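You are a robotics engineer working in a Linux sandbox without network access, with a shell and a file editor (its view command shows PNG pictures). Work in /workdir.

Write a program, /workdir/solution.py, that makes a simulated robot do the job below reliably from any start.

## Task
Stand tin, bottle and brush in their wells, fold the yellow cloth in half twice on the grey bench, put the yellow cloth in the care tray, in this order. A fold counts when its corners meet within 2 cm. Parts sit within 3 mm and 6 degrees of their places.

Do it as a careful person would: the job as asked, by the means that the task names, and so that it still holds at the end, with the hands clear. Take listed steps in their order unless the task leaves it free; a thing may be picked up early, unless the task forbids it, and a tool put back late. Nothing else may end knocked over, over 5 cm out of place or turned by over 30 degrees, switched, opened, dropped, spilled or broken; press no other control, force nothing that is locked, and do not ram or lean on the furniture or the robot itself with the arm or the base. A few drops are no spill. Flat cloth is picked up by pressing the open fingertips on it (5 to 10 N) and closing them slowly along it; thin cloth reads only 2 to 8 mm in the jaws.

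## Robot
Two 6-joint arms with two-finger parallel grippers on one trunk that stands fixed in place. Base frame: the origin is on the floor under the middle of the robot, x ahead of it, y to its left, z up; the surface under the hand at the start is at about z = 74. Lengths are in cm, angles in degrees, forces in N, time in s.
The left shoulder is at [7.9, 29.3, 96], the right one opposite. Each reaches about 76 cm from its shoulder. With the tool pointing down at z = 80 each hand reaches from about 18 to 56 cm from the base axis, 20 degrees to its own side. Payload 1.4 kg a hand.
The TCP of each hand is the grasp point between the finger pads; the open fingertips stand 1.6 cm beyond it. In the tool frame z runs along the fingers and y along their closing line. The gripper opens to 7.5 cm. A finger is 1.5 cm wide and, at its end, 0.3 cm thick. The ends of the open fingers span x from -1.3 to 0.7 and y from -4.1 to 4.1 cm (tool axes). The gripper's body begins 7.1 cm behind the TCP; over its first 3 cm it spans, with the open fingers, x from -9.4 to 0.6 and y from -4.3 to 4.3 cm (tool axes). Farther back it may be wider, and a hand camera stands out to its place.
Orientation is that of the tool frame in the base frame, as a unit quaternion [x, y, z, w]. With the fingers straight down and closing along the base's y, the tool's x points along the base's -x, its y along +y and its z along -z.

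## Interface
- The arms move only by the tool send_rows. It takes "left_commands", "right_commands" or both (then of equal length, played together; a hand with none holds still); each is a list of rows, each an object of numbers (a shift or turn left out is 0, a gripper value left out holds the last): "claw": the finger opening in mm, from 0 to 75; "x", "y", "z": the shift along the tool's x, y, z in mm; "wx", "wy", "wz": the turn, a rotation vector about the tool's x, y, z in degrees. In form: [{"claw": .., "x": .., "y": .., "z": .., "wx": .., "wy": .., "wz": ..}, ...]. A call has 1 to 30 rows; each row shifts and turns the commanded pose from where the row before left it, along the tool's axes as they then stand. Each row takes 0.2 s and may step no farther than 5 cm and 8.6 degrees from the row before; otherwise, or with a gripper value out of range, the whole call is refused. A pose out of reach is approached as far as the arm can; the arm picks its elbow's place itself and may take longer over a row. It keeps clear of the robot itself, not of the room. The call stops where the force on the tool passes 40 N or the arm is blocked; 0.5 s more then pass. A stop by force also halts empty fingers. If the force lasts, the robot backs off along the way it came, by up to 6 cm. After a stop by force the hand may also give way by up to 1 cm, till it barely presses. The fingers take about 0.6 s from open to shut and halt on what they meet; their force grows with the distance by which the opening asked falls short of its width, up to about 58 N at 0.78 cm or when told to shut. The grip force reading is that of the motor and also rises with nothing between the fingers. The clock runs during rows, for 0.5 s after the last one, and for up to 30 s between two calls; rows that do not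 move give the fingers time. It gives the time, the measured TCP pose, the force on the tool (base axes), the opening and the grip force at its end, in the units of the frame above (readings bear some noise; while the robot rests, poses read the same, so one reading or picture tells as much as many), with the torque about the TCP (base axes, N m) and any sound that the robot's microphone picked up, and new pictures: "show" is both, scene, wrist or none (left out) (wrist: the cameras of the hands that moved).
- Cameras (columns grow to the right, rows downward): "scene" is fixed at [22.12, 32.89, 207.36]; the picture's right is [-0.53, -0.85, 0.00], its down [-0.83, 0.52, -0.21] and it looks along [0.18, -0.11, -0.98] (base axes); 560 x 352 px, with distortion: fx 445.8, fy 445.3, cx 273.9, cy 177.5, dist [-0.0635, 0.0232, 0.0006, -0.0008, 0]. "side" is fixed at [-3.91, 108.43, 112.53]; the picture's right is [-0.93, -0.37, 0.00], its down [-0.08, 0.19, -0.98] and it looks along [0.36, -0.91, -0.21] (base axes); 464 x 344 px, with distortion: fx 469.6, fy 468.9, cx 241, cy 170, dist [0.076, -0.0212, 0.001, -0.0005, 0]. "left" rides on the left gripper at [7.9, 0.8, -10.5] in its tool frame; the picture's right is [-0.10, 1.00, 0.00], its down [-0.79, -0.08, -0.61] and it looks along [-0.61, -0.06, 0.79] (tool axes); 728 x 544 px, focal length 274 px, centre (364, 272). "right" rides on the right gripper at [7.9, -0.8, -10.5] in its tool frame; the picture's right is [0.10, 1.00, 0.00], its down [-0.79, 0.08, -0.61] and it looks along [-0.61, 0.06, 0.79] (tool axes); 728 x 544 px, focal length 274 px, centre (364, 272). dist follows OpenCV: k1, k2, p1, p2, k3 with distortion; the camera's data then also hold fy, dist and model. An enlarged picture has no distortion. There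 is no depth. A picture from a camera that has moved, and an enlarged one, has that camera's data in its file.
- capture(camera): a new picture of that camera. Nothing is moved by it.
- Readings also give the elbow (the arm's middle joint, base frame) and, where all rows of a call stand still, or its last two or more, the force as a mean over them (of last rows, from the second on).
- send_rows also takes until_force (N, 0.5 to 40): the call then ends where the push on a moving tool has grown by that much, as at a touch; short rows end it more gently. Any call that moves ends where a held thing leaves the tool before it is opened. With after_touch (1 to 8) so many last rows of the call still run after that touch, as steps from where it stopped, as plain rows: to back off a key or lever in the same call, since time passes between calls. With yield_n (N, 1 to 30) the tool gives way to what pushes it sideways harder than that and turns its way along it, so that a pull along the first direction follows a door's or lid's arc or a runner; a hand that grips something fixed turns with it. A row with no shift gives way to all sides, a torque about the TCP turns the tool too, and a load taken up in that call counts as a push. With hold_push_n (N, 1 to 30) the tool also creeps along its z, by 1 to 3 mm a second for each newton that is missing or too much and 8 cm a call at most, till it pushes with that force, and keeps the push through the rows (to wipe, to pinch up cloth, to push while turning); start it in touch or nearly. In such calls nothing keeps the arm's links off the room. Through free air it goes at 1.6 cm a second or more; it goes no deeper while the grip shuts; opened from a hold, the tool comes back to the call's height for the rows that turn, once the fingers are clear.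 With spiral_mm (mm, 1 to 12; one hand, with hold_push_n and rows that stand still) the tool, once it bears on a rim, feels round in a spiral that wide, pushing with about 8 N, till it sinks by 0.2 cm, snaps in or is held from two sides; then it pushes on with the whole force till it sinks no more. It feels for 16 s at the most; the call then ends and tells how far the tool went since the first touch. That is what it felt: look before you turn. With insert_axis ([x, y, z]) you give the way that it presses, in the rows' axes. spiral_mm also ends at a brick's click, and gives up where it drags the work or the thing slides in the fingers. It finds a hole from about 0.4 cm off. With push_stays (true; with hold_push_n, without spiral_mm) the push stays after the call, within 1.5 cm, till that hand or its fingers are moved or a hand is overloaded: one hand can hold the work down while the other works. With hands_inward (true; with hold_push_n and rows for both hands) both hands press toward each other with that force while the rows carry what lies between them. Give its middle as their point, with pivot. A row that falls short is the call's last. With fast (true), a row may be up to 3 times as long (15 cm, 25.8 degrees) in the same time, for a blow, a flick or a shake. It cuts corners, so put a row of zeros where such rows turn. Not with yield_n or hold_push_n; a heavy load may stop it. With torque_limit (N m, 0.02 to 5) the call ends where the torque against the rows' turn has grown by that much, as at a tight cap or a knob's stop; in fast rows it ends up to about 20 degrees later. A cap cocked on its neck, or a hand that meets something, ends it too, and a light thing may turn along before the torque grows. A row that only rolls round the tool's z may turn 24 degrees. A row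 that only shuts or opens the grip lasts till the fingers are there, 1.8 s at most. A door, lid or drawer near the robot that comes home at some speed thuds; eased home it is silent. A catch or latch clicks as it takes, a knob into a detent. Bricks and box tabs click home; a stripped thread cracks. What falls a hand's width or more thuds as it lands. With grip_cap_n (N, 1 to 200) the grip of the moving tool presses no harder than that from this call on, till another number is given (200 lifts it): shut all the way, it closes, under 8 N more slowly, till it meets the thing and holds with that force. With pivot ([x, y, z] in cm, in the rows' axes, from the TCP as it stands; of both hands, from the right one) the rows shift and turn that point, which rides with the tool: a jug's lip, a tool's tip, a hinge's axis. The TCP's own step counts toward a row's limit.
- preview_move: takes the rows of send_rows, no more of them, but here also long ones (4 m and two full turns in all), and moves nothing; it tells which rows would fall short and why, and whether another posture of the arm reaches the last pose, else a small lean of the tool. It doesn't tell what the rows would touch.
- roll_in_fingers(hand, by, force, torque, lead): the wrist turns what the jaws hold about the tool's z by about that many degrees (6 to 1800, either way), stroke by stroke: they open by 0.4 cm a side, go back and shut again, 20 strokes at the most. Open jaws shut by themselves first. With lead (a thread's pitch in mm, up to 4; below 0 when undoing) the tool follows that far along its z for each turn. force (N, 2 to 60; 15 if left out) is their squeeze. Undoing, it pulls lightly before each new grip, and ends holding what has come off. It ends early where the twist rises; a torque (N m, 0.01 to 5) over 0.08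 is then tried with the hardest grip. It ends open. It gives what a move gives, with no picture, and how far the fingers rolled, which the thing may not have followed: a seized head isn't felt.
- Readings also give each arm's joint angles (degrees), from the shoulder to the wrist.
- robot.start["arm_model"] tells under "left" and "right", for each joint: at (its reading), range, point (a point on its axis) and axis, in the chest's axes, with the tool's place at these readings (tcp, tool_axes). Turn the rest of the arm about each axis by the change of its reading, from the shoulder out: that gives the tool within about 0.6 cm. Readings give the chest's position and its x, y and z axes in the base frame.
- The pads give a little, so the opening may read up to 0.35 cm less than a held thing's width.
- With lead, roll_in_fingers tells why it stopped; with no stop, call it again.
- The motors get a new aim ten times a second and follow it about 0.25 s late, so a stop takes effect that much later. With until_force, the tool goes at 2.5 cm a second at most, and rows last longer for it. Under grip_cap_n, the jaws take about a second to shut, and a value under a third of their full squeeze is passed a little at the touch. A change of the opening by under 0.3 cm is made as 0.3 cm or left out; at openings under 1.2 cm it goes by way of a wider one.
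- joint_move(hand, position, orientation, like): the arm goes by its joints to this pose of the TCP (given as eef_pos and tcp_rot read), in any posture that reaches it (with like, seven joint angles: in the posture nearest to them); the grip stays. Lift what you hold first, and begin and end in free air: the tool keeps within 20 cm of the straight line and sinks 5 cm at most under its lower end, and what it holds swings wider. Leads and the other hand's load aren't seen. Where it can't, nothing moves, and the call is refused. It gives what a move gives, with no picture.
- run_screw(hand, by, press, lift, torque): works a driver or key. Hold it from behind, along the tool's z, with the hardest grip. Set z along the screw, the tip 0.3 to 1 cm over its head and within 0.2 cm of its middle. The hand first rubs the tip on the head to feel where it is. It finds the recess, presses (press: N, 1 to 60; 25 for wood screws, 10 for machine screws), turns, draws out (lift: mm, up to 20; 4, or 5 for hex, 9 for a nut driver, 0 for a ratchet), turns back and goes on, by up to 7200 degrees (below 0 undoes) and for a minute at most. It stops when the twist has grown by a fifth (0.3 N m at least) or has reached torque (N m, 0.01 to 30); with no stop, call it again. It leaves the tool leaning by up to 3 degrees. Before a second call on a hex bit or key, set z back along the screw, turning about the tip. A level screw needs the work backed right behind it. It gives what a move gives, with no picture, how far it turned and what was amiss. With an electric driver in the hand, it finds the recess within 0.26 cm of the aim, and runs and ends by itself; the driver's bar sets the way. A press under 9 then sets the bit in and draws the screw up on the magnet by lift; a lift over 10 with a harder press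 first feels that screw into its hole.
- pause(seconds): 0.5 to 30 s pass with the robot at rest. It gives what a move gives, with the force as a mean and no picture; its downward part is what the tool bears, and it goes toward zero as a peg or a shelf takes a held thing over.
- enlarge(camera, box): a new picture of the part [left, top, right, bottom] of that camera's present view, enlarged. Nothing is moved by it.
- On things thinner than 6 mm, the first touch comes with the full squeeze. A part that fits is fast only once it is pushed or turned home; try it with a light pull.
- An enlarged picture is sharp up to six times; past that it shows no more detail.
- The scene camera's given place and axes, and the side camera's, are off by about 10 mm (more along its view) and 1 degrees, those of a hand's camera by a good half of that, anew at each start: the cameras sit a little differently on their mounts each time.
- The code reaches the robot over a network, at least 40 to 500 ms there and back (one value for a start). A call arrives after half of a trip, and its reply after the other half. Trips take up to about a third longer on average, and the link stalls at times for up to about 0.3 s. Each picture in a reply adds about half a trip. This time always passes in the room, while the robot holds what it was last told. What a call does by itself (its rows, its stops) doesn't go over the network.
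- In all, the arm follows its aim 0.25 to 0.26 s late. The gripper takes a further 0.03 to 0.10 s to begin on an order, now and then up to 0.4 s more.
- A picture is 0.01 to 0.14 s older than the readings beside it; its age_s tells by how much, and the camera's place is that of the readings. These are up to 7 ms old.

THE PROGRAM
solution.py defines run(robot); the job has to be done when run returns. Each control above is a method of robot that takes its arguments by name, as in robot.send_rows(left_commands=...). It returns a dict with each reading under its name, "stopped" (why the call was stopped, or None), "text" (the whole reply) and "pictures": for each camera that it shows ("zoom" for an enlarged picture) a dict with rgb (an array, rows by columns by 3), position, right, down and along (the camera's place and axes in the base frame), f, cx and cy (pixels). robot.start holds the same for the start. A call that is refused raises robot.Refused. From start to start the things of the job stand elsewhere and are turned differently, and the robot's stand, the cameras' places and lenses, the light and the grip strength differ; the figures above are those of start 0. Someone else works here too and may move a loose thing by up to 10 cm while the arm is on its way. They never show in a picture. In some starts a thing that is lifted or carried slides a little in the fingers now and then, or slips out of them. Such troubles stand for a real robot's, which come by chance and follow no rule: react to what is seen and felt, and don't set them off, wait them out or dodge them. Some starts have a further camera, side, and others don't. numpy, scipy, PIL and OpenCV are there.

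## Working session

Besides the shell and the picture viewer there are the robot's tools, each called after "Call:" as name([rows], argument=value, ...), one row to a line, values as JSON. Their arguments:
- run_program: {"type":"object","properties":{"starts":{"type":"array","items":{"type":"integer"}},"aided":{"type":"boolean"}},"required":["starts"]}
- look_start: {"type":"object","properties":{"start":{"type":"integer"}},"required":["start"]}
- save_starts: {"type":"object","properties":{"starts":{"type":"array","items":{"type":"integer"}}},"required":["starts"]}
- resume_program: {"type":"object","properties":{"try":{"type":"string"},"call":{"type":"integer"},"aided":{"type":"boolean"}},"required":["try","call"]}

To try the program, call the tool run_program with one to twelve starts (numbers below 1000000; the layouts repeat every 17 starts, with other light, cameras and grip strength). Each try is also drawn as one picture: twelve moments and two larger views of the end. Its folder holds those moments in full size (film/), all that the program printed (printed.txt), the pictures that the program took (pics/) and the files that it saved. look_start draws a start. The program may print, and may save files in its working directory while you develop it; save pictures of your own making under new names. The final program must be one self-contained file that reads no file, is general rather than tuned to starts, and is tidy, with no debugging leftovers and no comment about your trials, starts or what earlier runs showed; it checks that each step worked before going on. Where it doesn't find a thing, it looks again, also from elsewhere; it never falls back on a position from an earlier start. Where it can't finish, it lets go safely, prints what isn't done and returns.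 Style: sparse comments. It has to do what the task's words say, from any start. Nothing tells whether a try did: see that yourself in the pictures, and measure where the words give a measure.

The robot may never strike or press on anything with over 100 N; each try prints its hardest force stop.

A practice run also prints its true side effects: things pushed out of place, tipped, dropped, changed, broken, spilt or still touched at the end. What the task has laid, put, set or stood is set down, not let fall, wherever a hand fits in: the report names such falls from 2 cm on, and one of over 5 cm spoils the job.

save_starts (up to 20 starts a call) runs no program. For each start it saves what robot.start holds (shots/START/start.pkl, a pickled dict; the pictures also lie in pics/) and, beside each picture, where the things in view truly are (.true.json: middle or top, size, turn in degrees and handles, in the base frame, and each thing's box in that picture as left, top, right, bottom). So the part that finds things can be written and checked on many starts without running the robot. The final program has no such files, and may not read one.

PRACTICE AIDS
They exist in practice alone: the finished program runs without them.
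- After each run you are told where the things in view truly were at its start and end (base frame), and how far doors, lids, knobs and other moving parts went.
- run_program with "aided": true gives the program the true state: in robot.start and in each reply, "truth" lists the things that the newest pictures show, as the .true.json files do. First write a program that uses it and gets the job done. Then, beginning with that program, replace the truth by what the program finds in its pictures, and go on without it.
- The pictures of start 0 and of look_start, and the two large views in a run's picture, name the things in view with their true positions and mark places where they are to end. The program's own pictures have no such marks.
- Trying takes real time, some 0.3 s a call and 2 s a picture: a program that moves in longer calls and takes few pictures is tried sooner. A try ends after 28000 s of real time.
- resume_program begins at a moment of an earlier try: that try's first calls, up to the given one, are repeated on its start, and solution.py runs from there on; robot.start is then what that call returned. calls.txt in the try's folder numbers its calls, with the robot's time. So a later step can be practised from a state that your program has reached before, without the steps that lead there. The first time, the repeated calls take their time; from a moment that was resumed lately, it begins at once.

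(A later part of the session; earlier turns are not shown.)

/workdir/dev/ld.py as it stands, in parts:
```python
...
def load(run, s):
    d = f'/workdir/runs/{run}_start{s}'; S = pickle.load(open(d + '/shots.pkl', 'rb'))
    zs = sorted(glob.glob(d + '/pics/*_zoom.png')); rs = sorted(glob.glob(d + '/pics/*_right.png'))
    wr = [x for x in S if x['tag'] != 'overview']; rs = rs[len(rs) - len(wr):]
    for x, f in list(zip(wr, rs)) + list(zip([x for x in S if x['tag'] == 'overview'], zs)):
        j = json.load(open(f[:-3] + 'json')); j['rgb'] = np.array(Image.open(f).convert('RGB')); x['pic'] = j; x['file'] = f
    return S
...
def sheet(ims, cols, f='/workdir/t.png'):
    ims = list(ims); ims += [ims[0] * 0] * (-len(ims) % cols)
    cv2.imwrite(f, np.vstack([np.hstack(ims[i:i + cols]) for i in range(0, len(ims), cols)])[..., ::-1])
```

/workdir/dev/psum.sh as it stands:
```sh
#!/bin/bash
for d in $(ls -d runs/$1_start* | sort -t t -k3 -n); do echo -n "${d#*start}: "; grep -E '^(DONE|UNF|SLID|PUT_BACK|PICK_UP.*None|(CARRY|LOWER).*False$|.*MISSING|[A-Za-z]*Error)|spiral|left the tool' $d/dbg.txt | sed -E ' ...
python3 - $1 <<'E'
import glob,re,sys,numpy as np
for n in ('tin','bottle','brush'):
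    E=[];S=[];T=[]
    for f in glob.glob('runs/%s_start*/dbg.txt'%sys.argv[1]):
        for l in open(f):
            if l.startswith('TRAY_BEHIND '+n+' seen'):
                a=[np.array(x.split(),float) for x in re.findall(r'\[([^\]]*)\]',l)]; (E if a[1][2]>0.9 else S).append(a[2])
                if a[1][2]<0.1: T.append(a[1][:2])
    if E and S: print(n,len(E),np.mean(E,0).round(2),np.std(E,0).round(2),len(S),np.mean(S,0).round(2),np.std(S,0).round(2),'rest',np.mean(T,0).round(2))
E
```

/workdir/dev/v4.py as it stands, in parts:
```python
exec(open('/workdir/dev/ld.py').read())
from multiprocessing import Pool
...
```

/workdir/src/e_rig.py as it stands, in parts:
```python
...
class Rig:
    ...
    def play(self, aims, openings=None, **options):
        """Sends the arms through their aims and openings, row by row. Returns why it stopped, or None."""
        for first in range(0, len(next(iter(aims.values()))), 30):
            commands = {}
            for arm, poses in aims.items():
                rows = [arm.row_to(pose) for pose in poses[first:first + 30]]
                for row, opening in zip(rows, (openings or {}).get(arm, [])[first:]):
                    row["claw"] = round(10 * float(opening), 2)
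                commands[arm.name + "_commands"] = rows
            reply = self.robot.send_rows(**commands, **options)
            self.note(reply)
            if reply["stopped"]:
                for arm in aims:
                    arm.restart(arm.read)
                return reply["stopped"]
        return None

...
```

```bash
cd /workdir && dev/psum.sh 028; sh(){ grep -vE '^sighting' runs/028_start$1/dbg.txt | sed -n "/$2/,\$p" | cut -c1-175 | sed -E 's/real=[0-9.]* //; s/_commands//; s/T=\[[^]]*\] //' | grep -vE 'capture' | head -$3; }; echo; sh 21 'PICK_UP brush' 44
```

```text
1: SLID brush [-0.36 0.05 0.39]|spiral|DONE tray [0. 0.]|
5: SLIP [53.65, -31.56, 79.05]|SLID brush [ 0.03 -0.05 1.59]|LOWER_INTO_WELL brush False|DONE tray [0. 0.]|
20: SLIP [63.49, -34.33, 80.73]|CARRY tin False|SLIP [53.7, -38.13, 82.65]|CARRY bottle False|UNFINISHED the bottle was not found standing|
21: PICK_UP tin None w 7.50|SLIP [40.33, -25.11, 80.89]|CARRY brush False|PICK_UP brush None w 5.12|PICK_UP brush None w 4.34|PICK_UP brush None w 4.34|PICK_UP brush None w 4.34|PICK_UP brush None w 4.34|PICK_UP brush None w 4.34|PICK_UP brush None w 4.34|UNFINISHED the brush could not be stood in its well|
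26: PICK_UP brush None w 5.05|PICK_UP brush None w 5.05|SLID brush [ 0.44 -0.02 -0.3 ]|DONE tray [0. 0.]|
33: spiral|UNFINISHED the bottle was not found standing|
34: DONE tray [0. 0.]|
41: SLIP [51.04, -25.15, 81.52]|CARRY tin False|UNFINISHED the tin was not found standing|
tin 24 [ 0.08 -0.02 -0.  ] [0.07 0.04 0.04] 12 [ 0.06 -0.01  0.  ] [0.04 0.04 0.02] rest [-0.11 -0.01]
bottle 21 [-0.01  0.01  0.08] [0.04 0.04 0.04] 11 [ 0.06 -0.01  0.03] [0.04 0.03 0.09] rest [-0.06  0.03]
brush 15 [0.19 0.04 0.03] [0.2  0.04 0.08] 11 [0.03 0.02 0.12] [0.16 0.03 0.06] rest [-0.13 -0.02]

PICK_UP brush [-0.05  0.14  0.06] w 3.14
  #109 send_rows t=146.2 {'right': 5} r p=[40.33, -25.11, 80.89] F=[0.4, 0.2, -1.5] w=0.00 g=27 stopped in row 5 (right hand): the held 
CARRY brush False
  #110 send_rows t=147.8 {'right': 3} r p=[40.32, -25.14, 80.84] F=[0.4, -0.4, 0.1] w=4.42 g=0 
  #111 send_rows t=150.1 {'right': 8} r p=[40.13, -25.22, 85.24] F=[-0.7, 0.8, -1.8] w=4.42 g=0 
SPOT brush None
  #113 send_rows t=153.8 {'right': 4} r p=[39.93, -25.27, 85.49] F=[0.4, 0.1, -0.9] w=4.42 g=0 
  #114 joint_move t=154.9 {'hand': 'right'} r p=[37.93, -24.18, 93.55] F=[-1.2, -0.1, -0.6] w=4.42 g=0 
  #115 send_rows t=155.9 {'right': 2} r p=[37.42, -24.49, 93.63] F=[-1.4, -0.4, -1.4] w=4.42 g=0 
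SPOT brush [13.5  -3.36  1.  ]
  #117 send_rows t=162.0 {'right': 9} r p=[51.56, -31.25, 85.32] F=[-4.6, 0.4, -0.8] w=4.42 g=0 
  #118 send_rows t=164.0 {'right': 7} r p=[51.39, -31.22, 80.75] F=[0.6, 0.1, 1.9] w=5.12 g=0 
  #119 send_rows t=165.2 {'right': 3} r p=[51.32, -31.11, 80.5] F=[-2.5, 0.1, 0.5] w=5.12 g=0 
  #120 send_rows t=166.4 {'right': 3} r p=[51.46, -31.06, 80.66] F=[-4.3, 0.3, 0.4] w=5.12 g=0 
SPOT brush None
PICK_UP brush None w 5.12
  #122 send_rows t=170.4 {'right': 2} r p=[51.49, -31.06, 80.67] F=[-4.6, -0.8, 0.0] w=5.12 g=0 
  #123 send_rows t=172.2 {'right': 6} r p=[51.52, -31.01, 85.33] F=[0.2, -1.0, -1.5] w=5.12 g=0 
  #124 send_rows t=173.6 {'right': 4} r p=[51.53, -31.01, 85.35] F=[0.4, -0.8, -1.0] w=5.12 g=0 
  #125 joint_move t=174.7 {'hand': 'right'} r p=[38.39, -24.17, 94.51] F=[0.6, -0.4, 1.2] w=5.12 g=0 
  #126 send_rows t=175.7 {'right': 2} r p=[38.0, -24.19, 94.36] F=[-0.1, -0.1, 0.6] w=5.12 g=0 
SPOT brush None
  #128 joint_move t=180.7 {'hand': 'right'} r p=[37.16, -7.86, 94.27] F=[-5.1, -1.8, -1.9] w=5.12 g=0 
  #129 send_rows t=181.7 {'right': 2} r p=[36.98, -8.23, 94.39] F=[-3.8, -2.0, -0.7] w=5.12 g=0 
SPOT brush None
  #131 joint_move t=186.4 {'hand': 'right'} r p=[39.87, -39.86, 93.66] F=[3.1, -2.0, 1.2] w=5.12 g=0 
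  #132 send_rows t=187.5 {'right': 2} r p=[39.84, -39.71, 93.61] F=[3.3, -1.6, 0.7] w=5.12 g=0 
SPOT brush None
  #134 joint_move t=191.4 {'hand': 'right'} r p=[51.95, -32.18, 94.28] F=[-5.1, -0.1, -0.7] w=5.12 g=0 
  #135 send_rows t=192.4 {'right': 2} r p=[51.7, -32.14, 94.34] F=[-3.2, 1.2, -1.5] w=5.12 g=0 
SPOT brush [13.97 -4.27  0.31]
  #137 send_rows t=195.8 {'right': 6} r p=[52.2, -31.93, 85.35] F=[-0.7, 0.4, 1.0] w=5.12 g=0 
  #138 send_rows t=197.9 {'right': 7} r p=[52.29, -31.95, 80.22] F=[-0.1, 0.1, 1.5] w=5.12 g=0 
  #140 send_rows t=200.0 {'right': 6} r p=[51.68, -31.89, 77.4] F=[0.2, 0.1, 1.9] w=5.12 g=0 
  #141 send_rows t=201.2 {'right': 3} r p=[51.38, -31.85, 76.95] F=[-0.1, 0.2, 1.5] w=5.12 g=0 
  #142 send_rows t=202.4 {'right': 3} r p=[51.36, -31.85, 77.13] F=[-3.8, 0.1, 1.3] w=5.12 g=0 
  #143 send_rows t=203.7 {'right': 3} r p=[51.69, -31.9, 77.32] F=[-2.4, 0.4, 0.1] w=5.12 g=0 
  #144 send_rows t=204.9 {'right': 3} r p=[51.57, -31.84, 77.16] F=[-1.5, -0.5, 0.8] w=5.12 g=0 
  #146 send_rows t=206.6 {'right': 4} r p=[52.21, -31.86, 76.21] F=[-4.8, -1.3, 1.2] w=5.12 g=0 
  #147 send_rows t=207.8 {'right': 3} r p=[52.2, -31.85, 76.2] F=[-3.1, 0.1, 2.5] w=5.12 g=0 
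  #148 send_rows t=210.2 {'right': 7, 'grip_cap_n': 40} r p=[52.2, -31.83, 76.21] F=[-3.0, -0.2, 1.5] w=4.34 g=36 
PICK_UP brush None w 4.34
  #149 send_rows t=211.4 {'right': 2} r p=[52.19, -31.73, 76.2] F=[-3.5, -0.4, 2.7] w=5.15 g=0 
  #150 send_rows t=213.7 {'right': 8} r p=[52.05, -31.82, 85.05] F=[-0.2, 0.3, -0.8] w=5.15 g=0 
```

```bash
cd /workdir && sh(){ grep -vE '^sighting' runs/028_start$1/dbg.txt | sed -n "/$2/,\$p" | cut -c1-195 | sed -E 's/real=[0-9.]* //; s/_commands//; s/T=\[[^]]*\] //' | grep -vE 'capture' | head -$3; }; sh 33 'PICK_UP bottle' 36; grep -h 'left the tool' runs/02[5-8]_start*/dbg.txt | cut -c1-330 | sed -E 's/real=[0-9.]* //; s/_commands//; s/F=.*\] //' | head -3; python3 - <<'E'
exec(open('/workdir/dev/ld.py').read())
ims=[]
for s,ns in ((20,(-8,)),(21,(112,116)),(33,(-8,-7)),(41,(-8,-7,-4))):
    S=load('028',s)
    for n in ns:
        x=S[n] if n<0 else [x for x in S if x['n']==n][0]
        im=x['pic']['rgb'][:400,100:600].copy(); cv2.putText(im,'%d:%d'%(s,x['n']),(3,14),0,0.5,(255,0,255),1); ims.append(im)
sheet(ims,3)
E
```

```text
PICK_UP bottle [-0.12 -0.12  0.08] w 3.07
  #87 send_rows t=137.5 {'right': 5} r p=[41.39, -39.1, 81.8] F=[0.0, -0.4, -1.4] w=3.07 g=37 
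  #88 send_rows t=140.2 {'right': 9} r p=[53.19, -42.66, 82.14] F=[-6.6, 2.5, -0.7] w=3.07 g=37 
CARRY bottle True
TRAY_BEHIND bottle seen [-0.06  0.39  3.66] tilt 0.6 true [0.   0.33 3.6 ] tilt 1 err [-0.06  0.06  0.06] seated False
  #90 send_rows t=143.2 {'right': 5} r p=[53.3, -42.86, 80.4] F=[-0.9, -0.2, 0.8] w=3.07 g=37 
  #91 send_rows t=144.7 {'right': 3} r p=[53.15, -43.07, 80.24] F=[-1.5, 0.0, 2.0] w=3.07 g=37 
  #92 send_rows t=146.3 {'right': 3} r p=[53.02, -43.06, 79.86] F=[-0.2, 0.4, -0.1] w=3.07 g=37 
  #93 send_rows t=147.8 {'right': 3} r p=[53.0, -43.06, 79.86] F=[-3.0, 1.9, -0.4] w=3.07 g=37 
  #94 send_rows t=149.3 {'right': 3} r p=[52.98, -43.07, 79.91] F=[-5.6, 2.2, -1.6] w=3.07 g=37 
TRAY_BEHIND bottle seen [-0.28 -0.03  1.44] tilt 0.8 true [-0.3  -0.07  1.3 ] tilt 0 err [0.02 0.04 0.14] seated False
  #96 send_rows t=152.2 {'right': 4} r p=[53.18, -43.08, 79.81] F=[1.9, -1.7, 1.1] w=3.07 g=37 
  #97 send_rows t=153.7 {'right': 3} r p=[53.22, -43.05, 79.83] F=[2.4, -0.5, 0.2] w=3.07 g=37 
TRAY_BEHIND bottle seen [-0.04 -0.13  1.31] tilt 0.2 true [-0.   -0.17  1.2 ] tilt 0 err [-0.04  0.04  0.11] seated False
  #99 send_rows t=156.4 {'right': 4} r p=[53.09, -42.83, 79.47] F=[6.2, -1.1, -1.5] w=3.07 g=37 
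  #100 send_rows t=157.9 {'right': 3} r p=[53.08, -42.85, 79.54] F=[0.7, -0.6, -1.1] w=3.07 g=36 
  #101 send_rows t=159.5 {'right': 3} r p=[53.21, -42.87, 79.88] F=[1.4, -0.2, -1.1] w=3.07 g=36 
  #102 send_rows t=161.0 {'right': 3} r p=[53.26, -42.85, 79.89] F=[6.3, -1.4, -1.0] w=3.07 g=36 
TRAY_BEHIND bottle seen [-0.09 -0.07  1.36] tilt 0.8 true [-0.1  -0.07  1.2 ] tilt 0 err [0.01 0.   0.16] seated False
  #104 send_rows t=163.7 {'right': 4} r p=[53.13, -42.79, 79.27] F=[6.0, -1.8, -0.9] w=3.07 g=37 
  #105 send_rows t=165.2 {'right': 3} r p=[53.32, -42.82, 79.89] F=[5.6, -1.7, -1.4] w=3.07 g=36 
TRAY_BEHIND bottle seen [ 0.08 -0.04  1.35] tilt 0.2 true [ 0.   -0.07  1.3 ] tilt 1 err [0.08 0.03 0.05] seated False
  #107 send_rows t=168.8 {'right': 8} r p=[53.45, -42.94, 79.32] F=[0.3, 0.0, 6.5] w=3.07 g=36 
TRAY_BEHIND bottle seen [ 0.32 -0.08  0.95] tilt 1.6 true [ 0.2  -0.07  0.9 ] tilt 2 err [ 0.12 -0.01  0.05] seated False
  #109 send_rows t=186.9 {'right': 5, 'hold_push_n': 8, 'spiral_mm': 5, 'insert_axis': [0.13002530013417427, 0.03141586539219074, 0.991012847912013]} r p=[53.53, -43.22, 79.33]
LOWER_INTO_WELL bottle True
  #110 joint_move t=188.0 {'hand': 'right'} r p=[53.57, -43.14, 79.44] F=[-0.9, 0.2, 2.1] w=3.06 g=37 
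  #111 send_rows t=189.3 {'right': 2} r p=[53.58, -43.14, 79.46] F=[-0.1, 0.1, 0.9] w=3.06 g=36 
  #112 send_rows t=191.1 {'right': 3} r p=[53.56, -43.14, 79.46] F=[2.6, -0.3, 0.1] w=4.36 g=0 
  #113 send_rows t=194.2 {'right': 11} r p=[53.29, -42.89, 85.4] F=[-1.7, 0.3, -1.3] w=4.36 g=0 
SPOT bottle None
  #115 send_rows t=197.0 {'right': 4} r p=[53.11, -42.78, 85.35] F=[-1.5, 0.1, 0.5] w=4.36 g=0 
  #116 joint_move t=198.7 {'hand': 'right'} r p=[37.43, -29.07, 93.86] F=[2.6, -0.7, 0.0] w=4.36 g=0 
  #117 send_rows t=200.2 {'right': 2} r p=[37.62, -29.07, 93.82] F=[3.0, -0.1, 0.9] w=4.36 g=0 
SPOT bottle None
  #119 joint_move t=202.9 {'hand': 'right'} r p=[37.82, -12.97, 94.03] F=[-4.0, -2.3, -1.4] w=4.36 g=0 
  #38 send_rows t=41.6 {'right': 3} r p=[39.33, -15.58, 80.93] w=2.30 g=0 stopped in row 3 (right hand): the held thing left the tool; the commanded pose is now the measured one
  #45 send_rows t=55.0 {'right': 20} r p=[47.94, -18.69, 80.19] w=0.97 g=0 stopped in row 8 (right hand): the held thing left the tool; the commanded pose is now the measured one
  #155 send_rows t=212.8 {'right': 4} r p=[30.25, -30.34, 80.45] w=1.52 g=0 stopped in row 4 (right hand): the held thing left the tool; the commanded pose is now the measured one
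```

View /workdir/t.png

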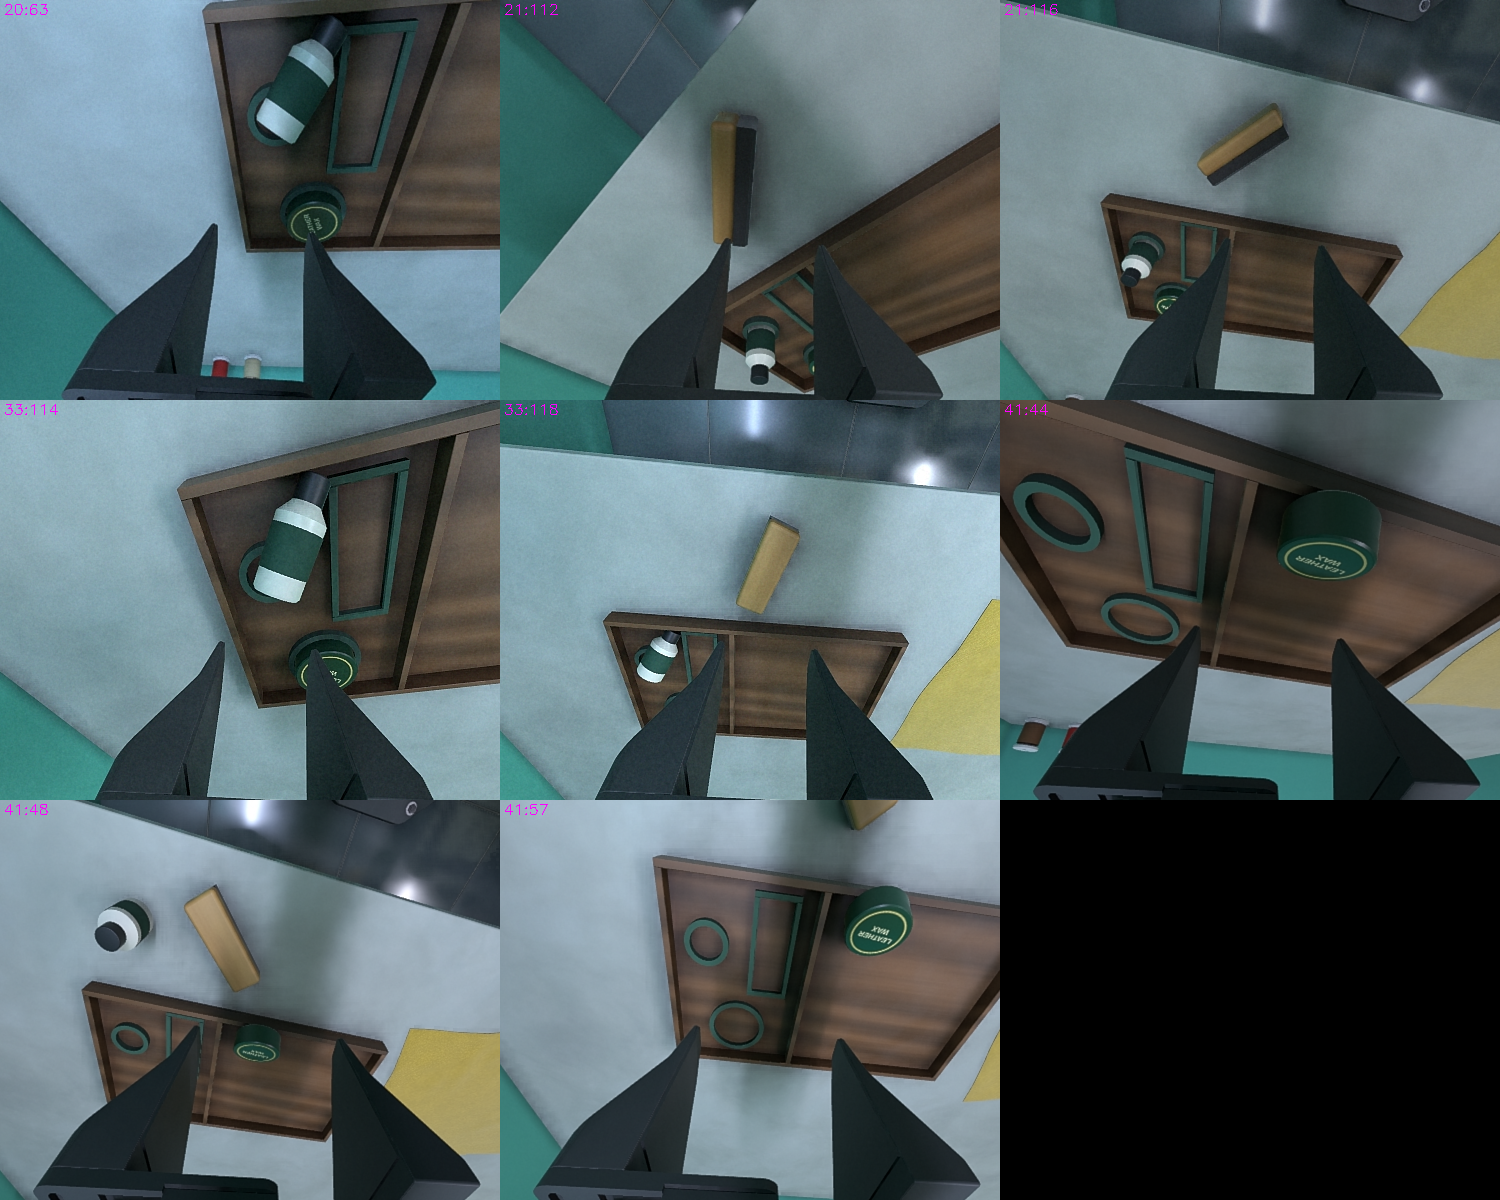

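```bash
cd /workdir && cp -r src bak/src_b && for r in 016 017 018 019 020 021; do echo "== $r"; for d in $(ls -d runs/${r}_start* | sort -t t -k3 -n); do grep -hE '^(TAKE2|TAKE |GAPS2|HALF2)' $d/dbg.txt | cut -c1-210 | head -3 | sed "s/^/${d#*start} /"; done | head -14; done; grep -h '^V' runs/020_start{0,1,2}/dbg.txt runs/019_start{0,1}/dbg.txt | cut -c1-420
```

```text
== 016
== 017
0 TAKE2 w 0.19 [-2.2 -7.7  2.9 -2.4 -4.5  0.4]
0 GAPS2 down [ 2.6  2.6  0.1 -2.6 -2.6  0.2  0.6  2.5  0.6  6.5  7.6  0.3] end [ 2.6  2.6  0.1 -2.6 -2.6  0.2  0.3  2.4  0.8  6.5  7.5  0.3] max 13.6
1 TAKE2 w 0.33 [-0.1  5.8  4.7 -0.6  6.7  5. ]
1 GAPS2 down [ 0.6 -0.3  0.3 -0.   0.8  0.1 -0.6  1.9  1.7  2.3  1.   1.6] end [ 0.4 -0.6  0.3 -0.4  0.6  0.1 -1.2  1.   1.5  0.9  0.1  1.8] max 2.6
2 TAKE2 w 0.22 [-2.1  7.3  4.2 -3.9  7.8  0.1]
2 GAPS2 down [  0.9   1.5   0.1  -1.   -1.6   0.1   3.5  -3.9   0.6   1.9 -11.8   0.7] end [  0.9   1.5   0.1  -0.9  -1.5   0.1   3.5  -4.    0.5   2.1 -11.9   0.8] max 13.5
3 TAKE2 w 0.17 [-2.3  5.5  0.3 -2.3  7.4  0.1]
3 GAPS2 down [ 0.3 -0.5  0.5 -0.2  0.4  0.1  7.3  1.5  1.5 16.7 -4.3 -1.9] end [ 0.2 -0.4  0.7 -0.2  0.4  0.1  7.2  1.8  1.3 17.1 -4.5 -1.9] max 18.1
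4 TAKE2 w 0.19 [-4.3 -6.   0.2 -3.7 -5.5  0.1]
4 GAPS2 down [ 2.7 -1.9  0.1 -2.7  1.8  0.2  6.5 -0.8  1.2  7.3  7.7  0.4] end [ 2.7 -1.8  0.1 -2.7  1.8  0.2  5.7 -0.4  1.   7.3  7.7  0.3] max 11.5
5 TAKE2 w 0.18 [ 1.1 -5.3  8.4 -3.7 -7.1  0.1]
5 GAPS2 down [ 2.5  1.1  1.4  1.8 -1.   0.1  3.7 -5.   0.5 20.6  0.7  0.1] end [ 0.4  1.1  1.3 -0.4 -1.1  0.1  0.9 -4.6  0.4 18.6 -0.5  0.1] max 19.0
6 TAKE2 w 0.17 [-2.2 -4.3  2.6 -2.9 -4.6  0.2]
6 GAPS2 down [ 0.5 -0.4  0.1 -0.5  0.4  0.1  0.7 -0.   0.5 -1.3  8.2  0.5] end [ 0.5 -0.4  0.1 -0.5  0.4  0.1  1.1 -0.3  0.5 -1.3  8.2  0.5] max 8.9
== 018
== 019
== 020
0 TAKE2 0 w 0.17 0.19 [[-1.4, 0.5, 5.6, -3.0, 2.0, 0.1], []]
0 HALF2 [[-11.5, 1.7, 1.2, -15.4, -12.5, 0.1], []]
0 GAPS2 held [[-3.2, -0.5, 0.2, 5.3, -5.0, 0.3], []] free [[4.3, 9.6, 1.3, -1.9, -9.1, 0.2], []] max 19.7
1 TAKE2 0 w 0.17 0.22 [[-2.5, 0.4, 5.0, -3.6, 1.7, 0.1], []]
1 HALF2 [[-4.5, 0.8, 0.1, -11.9, -6.3, 0.3], []]
1 GAPS2 held [[-0.1, -2.4, 0.4, 2.4, -7.1, 0.4], []] free [[2.1, 5.1, 0.1, -3.5, 1.0, 0.2], []] max 9.2
2 TAKE2 0 w 0.14 0.22 [[-1.1, 0.2, 4.7, -3.2, 1.8, 0.2], []]
2 HALF2 [[-13.5, 6.1, 0.1, -22.4, -7.7, 0.1], []]
2 GAPS2 held [[-0.2, -1.7, 2.1, 9.0, -14.7, 4.1], []] free [[5.3, 7.0, 0.1, -5.4, -5.5, -0.2], []] max 21.5
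3 TAKE2 0 w 0.17 0.25 [[-2.0, 0.4, 3.8, -2.4, 2.0, 0.1], []]
3 HALF2 [[-9.8, 2.0, 0.1, -15.3, -10.2, 0.7], []]
3 GAPS2 held [[-0.7, -3.2, 0.5, 5.6, -7.0, 0.9], []] free [[4.4, 6.5, 0.1, -4.0, -4.0, 0.7], []] max 13.4
4 TAKE2 0 w 0.19 0.22 [[-1.5, 0.6, 4.4, -1.9, 0.6, 3.1], []]
4 HALF2 [[-9.9, 2.2, 0.1, -12.7, -0.4, 0.1], []]
== 021
0 GAPS2 hang z [1.0, 1.4, 0.7, -3.0] x [-1.2, -0.3, 0.4, 1.1] end y [0.6, 0.2, -0.9, 0.1] x [-1.6, -0.6, 1.1, 1.2] z [0.2, 0.3, 0.0, -0.7] max 3.2
2 GAPS2 hang z [0.6, -0.2, 0.6, -0.9] x [-1.4, -0.6, 1.8, 0.2] end y [0.8, 1.3, -3.4, 1.3] x [-2.1, -1.7, 5.8, -1.9] z [0.8, -0.1, -0.3, -0.3] max 9.1
3 GAPS2 hang z [1.5, 0.4, 0.0, -2.0] x [-1.3, 0.2, 0.9, 0.1] end y [-0.9, 0.0, -1.1, 1.9] x [-1.3, 0.4, 0.3, 0.6] z [0.0, 0.2, -0.1, -0.1] max 3.4
5 GAPS2 hang z [0.6, 0.2, 0.4, -1.3] x [0.9, -0.4, 0.3, -0.8] end y [-2.1, 0.7, -1.3, 2.7] x [-2.0, 0.4, 1.1, 0.5] z [-0.3, 0.3, 0.4, -0.3] max 5.4
6 GAPS2 hang z [0.8, -2.2, 0.2, 1.0] x [-2.0, 2.1, 4.2, -4.3] end y [0.8, 2.4, -2.5, -0.7] x [-1.3, 1.4, 4.2, -4.2] z [-0.1, 0.9, -0.2, -0.5] max 8.6
7 GAPS2 hang z [0.1, 0.3, 0.5, -1.0] x [0.6, -0.2, 0.3, -0.6] end y [0.1, 0.4, -2.6, 2.0] x [-0.8, -0.3, 1.1, -0.0] z [0.4, 0.0, -0.2, -0.2] max 4.7
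8 GAPS2 hang z [-0.2, -0.2, 0.8, -0.2] x [-0.4, -0.2, 1.2, -0.6] end y [0.4, 2.0, -2.8, 0.4] x [-1.6, 0.3, 1.8, -0.5] z [-0.2, -0.4, 1.0, -0.4] max 5.2
9 GAPS2 hang z [0.3, 2.3, -1.1, -1.5] x [-0.6, -1.4, 3.1, -1.1] end y [-1.3, -1.5, 0.5, 2.3] x [-1.6, -2.9, 3.8, 0.7] z [0.2, -0.0, -0.0, -0.0] max 6.9
10 GAPS2 hang z [0.3, 0.3, 0.7, -1.2] x [-0.1, 0.8, -0.3, -0.4] end y [0.6, 0.3, -2.1, 1.2] x [-0.2, 0.9, -0.9, 0.2] z [-0.1, -0.2, 0.5, -0.3] max 3.7
11 GAPS2 hang z [-0.6, -0.9, 1.0, 0.6] x [1.5, 1.7, -0.7, -2.5] end y [1.5, 2.5, -3.6, -0.4] x [-0.4, 1.6, 0.8, -2.0] z [0.2, -0.1, 0.1, -0.1] max 6.1
V {'S1': {'kind': 'side', 'depth': 3.4, 'gap': 0.7, 'rise': 0.2, 'follow': 1, 'inset': 2.0, 'force': 6, 'pace': 1, 'hem': 0, 'h': 1.6, 'open': 3.5, 'rfollow': 1}, 'S2': {'kind': 'side', 'depth': 3.4, 'gap': 0.7, 'rise': 0.75, 'follow': 0.8, 'inset': 2.0, 'force': 6, 'pace': 1, 'hem': 0, 'h': 1.9, 'open': 3.5, 'rfollow': 1}, 'dir1': -35, 'dir2': 0}
V {'S1': {'kind': 'side', 'depth': 3.9, 'gap': 0.7, 'rise': 0.2, 'follow': 1, 'inset': 2.0, 'force': 6, 'pace': 1, 'hem': 0, 'h': 1.6, 'open': 3.5, 'rfollow': 1}, 'S2': {'kind': 'side', 'depth': 3.9, 'gap': 0.7, 'rise': 0.75, 'follow': 0.8, 'inset': 2.0, 'force': 6, 'pace': 1, 'hem': 0, 'h': 1.9, 'open': 3.5, 'rfollow': 1}, 'dir1': -35, 'dir2': 0}
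V {'S1': {'kind': 'side', 'depth': 2.6, 'gap': 0.7, 'rise': 0.2, 'follow': 1, 'inset': 2.0, 'force': 6, 'pace': 1, 'hem': 0, 'h': 1.6, 'open': 3.5, 'rfollow': 1}, 'S2': {'kind': 'side', 'depth': 3.4, 'gap': 0.7, 'rise': 0.75, 'follow': 0.3, 'inset': 2.0, 'force': 6, 'pace': 1, 'hem': 0, 'h': 1.9, 'open': 3.5, 'rfollow': 1}, 'dir1': -35, 'dir2': 0}
```

```bash
cd /workdir && sed -n '/^def fold_one/,$p' dev/cl5.py; for s in 0 1 2 3 4 5 6 7 8 9 10 11; do grep -hE '^(TAKE1|GAPS1)' runs/021_start$s/dbg.txt | cut -c1-150 | sed "s/^/$s /"; done; grep -h -B1 'left the tool' runs/021_start*/dbg.txt | sed -E 's/real=[0-9.]* //; s/_commands//g; s/F=[^]]*\] T=[^]]*\] //g' | cut -c1-200 | head -30
```

```text
def fold_one(rig, V):
    L, R = rig.left, rig.right; d = V['dir1']; way = np.r_[heading(d), 0]
    A = np.array([max(rig.tray[0, 3] - 24.5 + 2.5, 26), max(rig.tray[1, 3] + 18 + 3.5, -4) - 15 * way[1], BENCH])
    zfold(rig, '1', {L: corner(rig, 0), R: corner(rig, 1)}, {L: corner(rig, 3), R: corner(rig, 2)}, A + 15 * np.cross(UP, way), d, V['S1'], 1)
    return A + 15 * np.cross(UP, way) + 7 * way
def fold_two(rig, V, middle):
    L, R = rig.left, rig.right; K = find_cloth(rig, middle, 24); C = true_corners(rig)[rig.o]
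    o = on_bench(C[[1, 2]].mean(0)); u = unit(on_bench(C[[0, 3]].mean(0)) - o); v = np.cross(u, UP); width = np.sort((K - o) @ v)[2:].mean(); LOG('strip width', width)
    def outer(mean=True):
        C = true_corners(rig)[rig.o][[1, 2]]
        return C if not mean else C.mean(0) + v * ((C @ v).min() - (C @ v).mean())
    def crease_held(mean=True):
        C = true_corners(rig)[rig.o][[1, 2]]
        return np.zeros((0, 3)) if not mean else C.mean(0) + v * width
    def crease_free(mean=True):
        C = true_corners(rig)[rig.o][[0, 3]]
        return np.zeros((0, 3)) if not mean else C.mean(0) + np.r_[heading(V['dir2'] - 90), 0] * width
    way = np.r_[heading(V['dir2']), 0]
    near = np.array([max(rig.tray[0, 3] - 24.5 + 3, 28), max(rig.tray[1, 3] + 18 + 4, -3) + 7.5, BENCH])
    zfold(rig, '2', {L: outer, R: crease_held}, {L: corner(rig, 0, 3), R: crease_free}, near, V['dir2'], V['S2'], 2)
0 TAKE1 0 w 0.05 0.29 [[0.1, 2.3, 5.3], [0.0, -2.1, 3.9]]
0 TAKE1 1 w 0.22 0.22 [[-1.2, 1.8, 6.0], [-0.5, -2.8, 2.0]]
0 GAPS1 held [[0.3, 0.4, 1.4], [0.2, 0.5, 0.3]] free [[0.6, -0.1, 0.1], [-1.5, -0.1, 0.1]] max 26.6
1 TAKE1 0 w 0.22 0.21 [[0.3, 2.9, 4.2], [-0.7, -2.5, 3.4]]
1 GAPS1 held [[-0.1, -0.5, 0.4], [0.8, 0.5, 0.6]] free [[0.6, 0.0, 0.1], [-0.3, -0.1, 0.1]] max 30.2
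2 TAKE1 0 w 0.23 0.25 [[-0.2, 2.1, 4.2], [-0.5, -2.7, 3.4]]
2 GAPS1 held [[-0.2, -0.8, 1.3], [1.3, 0.6, 0.8]] free [[0.3, -0.1, 0.1], [-0.7, -0.1, 0.1]] max 30.3
3 TAKE1 0 w 0.22 0.22 [[0.0, 2.7, 3.9], [-0.4, -2.6, 3.7]]
3 GAPS1 held [[0.0, -0.3, 0.5], [1.0, 0.5, 0.6]] free [[0.6, -0.1, 0.1], [-0.2, -0.1, 0.1]] max 30.3
4 TAKE1 0 w 0.26 0.22 [[0.3, 3.0, 4.0], [-0.4, -2.6, 3.5]]
4 GAPS1 held [[-0.2, -0.3, 0.7], [0.6, 0.4, 0.8]] free [[0.1, 0.0, 0.1], [-0.1, -0.0, 0.1]] max 30.3
5 TAKE1 0 w 0.29 0.29 [[0.2, 2.8, 3.9], [-0.2, -2.5, 3.5]]
5 GAPS1 held [[-0.2, -0.6, 0.5], [1.0, 0.3, 0.7]] free [[0.0, 0.0, 0.1], [-0.5, -0.1, 0.1]] max 30.3
6 TAKE1 0 w 0.2 0.2 [[0.2, 2.6, 5.0], [-1.0, -2.9, 2.3]]
6 GAPS1 held [[1.1, 0.0, 0.4], [3.3, 0.3, 0.3]] free [[0.6, 0.1, 0.1], [-1.2, 0.2, 0.1]] max 30.3
7 TAKE1 0 w 0.2 0.22 [[0.1, 2.3, 5.0], [-1.0, -2.6, 2.0]]
7 GAPS1 held [[0.9, 0.2, 0.7], [1.1, 0.8, 0.3]] free [[0.4, -0.1, 0.1], [-0.6, -0.2, 0.1]] max 30.5
8 TAKE1 0 w 0.19 0.2 [[0.2, 2.5, 4.7], [-0.5, -2.7, 2.2]]
8 GAPS1 held [[0.5, -0.3, 0.9], [3.3, 0.5, 0.3]] free [[0.7, -0.1, 0.1], [-0.9, 0.0, 0.1]] max 30.2
9 TAKE1 0 w 0.17 0.19 [[0.3, 2.4, 4.9], [-1.5, -2.6, 4.4]]
9 GAPS1 held [[1.9, -0.1, 0.2], [0.6, 1.2, 0.3]] free [[0.6, -0.3, 0.1], [-0.9, -0.2, 0.1]] max 30.2
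10 TAKE1 0 w 0.18 0.22 [[0.1, 2.4, 4.8], [-1.2, -2.6, 2.4]]
10 GAPS1 held [[0.3, -0.0, 0.7], [2.9, 1.0, 0.3]] free [[0.5, -0.0, 0.1], [-0.7, 0.0, 0.1]] max 30.3
11 TAKE1 0 w 0.18 0.2 [[-0.1, 2.4, 5.0], [-1.1, -2.6, 2.4]]
11 GAPS1 held [[-0.2, -0.2, 1.2], [3.1, 0.7, 0.3]] free [[0.5, -0.0, 0.1], [-0.5, -0.1, 0.1]] max 30.3
   fingers 2.62 [(array([-0.29, -0.02,  0.02]), np.float64(4.9)), (array([-0.38,  0.01, -0.02]), np.float64(4.4))]
  #79 send_rows t=89.6 {'left': 3, 'right': 3} l p=[27.98, 34.38, 75.6] w=1.58 g=2 r p=[30.34, 7.96, 76.09] w=1.54 g=0 stopped in row 3 (left hand): the held thing left the tool; the commanded pose is
--
   fingers 2.140000000000005 [(array([0.03, 0.02, 0.  ]), np.float64(12.7))]
  #123 send_rows t=182.4 {'left': 4} l p=[36.56, 16.15, 75.72] w=1.41 g=2 stopped in row 4 (left hand): the held thing left the tool; the commanded pose is now the measured one
--
   fingers 3.9200000000000035 [(array([-0.02,  0.03, -0.04]), np.float64(12.9))]
  #121 send_rows t=179.9 {'left': 10} l p=[37.92, 16.47, 75.73] w=3.14 g=1 stopped in row 4 (left hand): the held thing left the tool; the commanded pose is now the measured one
--
   fingers 2.1700000000000053 [(array([ 0.05, -0.02, -0.01]), np.float64(12.4))]
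  #122 send_rows t=187.2 {'left': 4} l p=[40.73, 13.65, 75.92] w=1.42 g=4 stopped in row 3 (left hand): the held thing left the tool; the commanded pose is now the measured one
--
   fingers 3.9200000000000035 [(array([ 0.03, -0.01, -0.02]), np.float64(11.6))]
  #121 send_rows t=156.3 {'left': 10} l p=[41.81, 12.02, 75.82] w=2.88 g=1 stopped in row 6 (left hand): the held thing left the tool; the commanded pose is now the measured one
--
   fingers 3.850000000000003 [(array([-0.02,  0.06, -0.01]), np.float64(13.7))]
  #117 send_rows t=186.6 {'left': 10} l p=[30.71, 14.3, 75.88] w=2.70 g=2 stopped in row 5 (left hand): the held thing left the tool; the commanded pose is now the measured one
   fingers 2.100000000000005 [(array([-0.04,  0.2 ,  0.08]), np.float64(5.0))]
  #118 send_rows t=188.5 {'left': 4} l p=[30.7, 14.26, 75.91] w=1.33 g=5 stopped in row 4 (left hand): the held thing left the tool; the commanded pose is now the measured one
```

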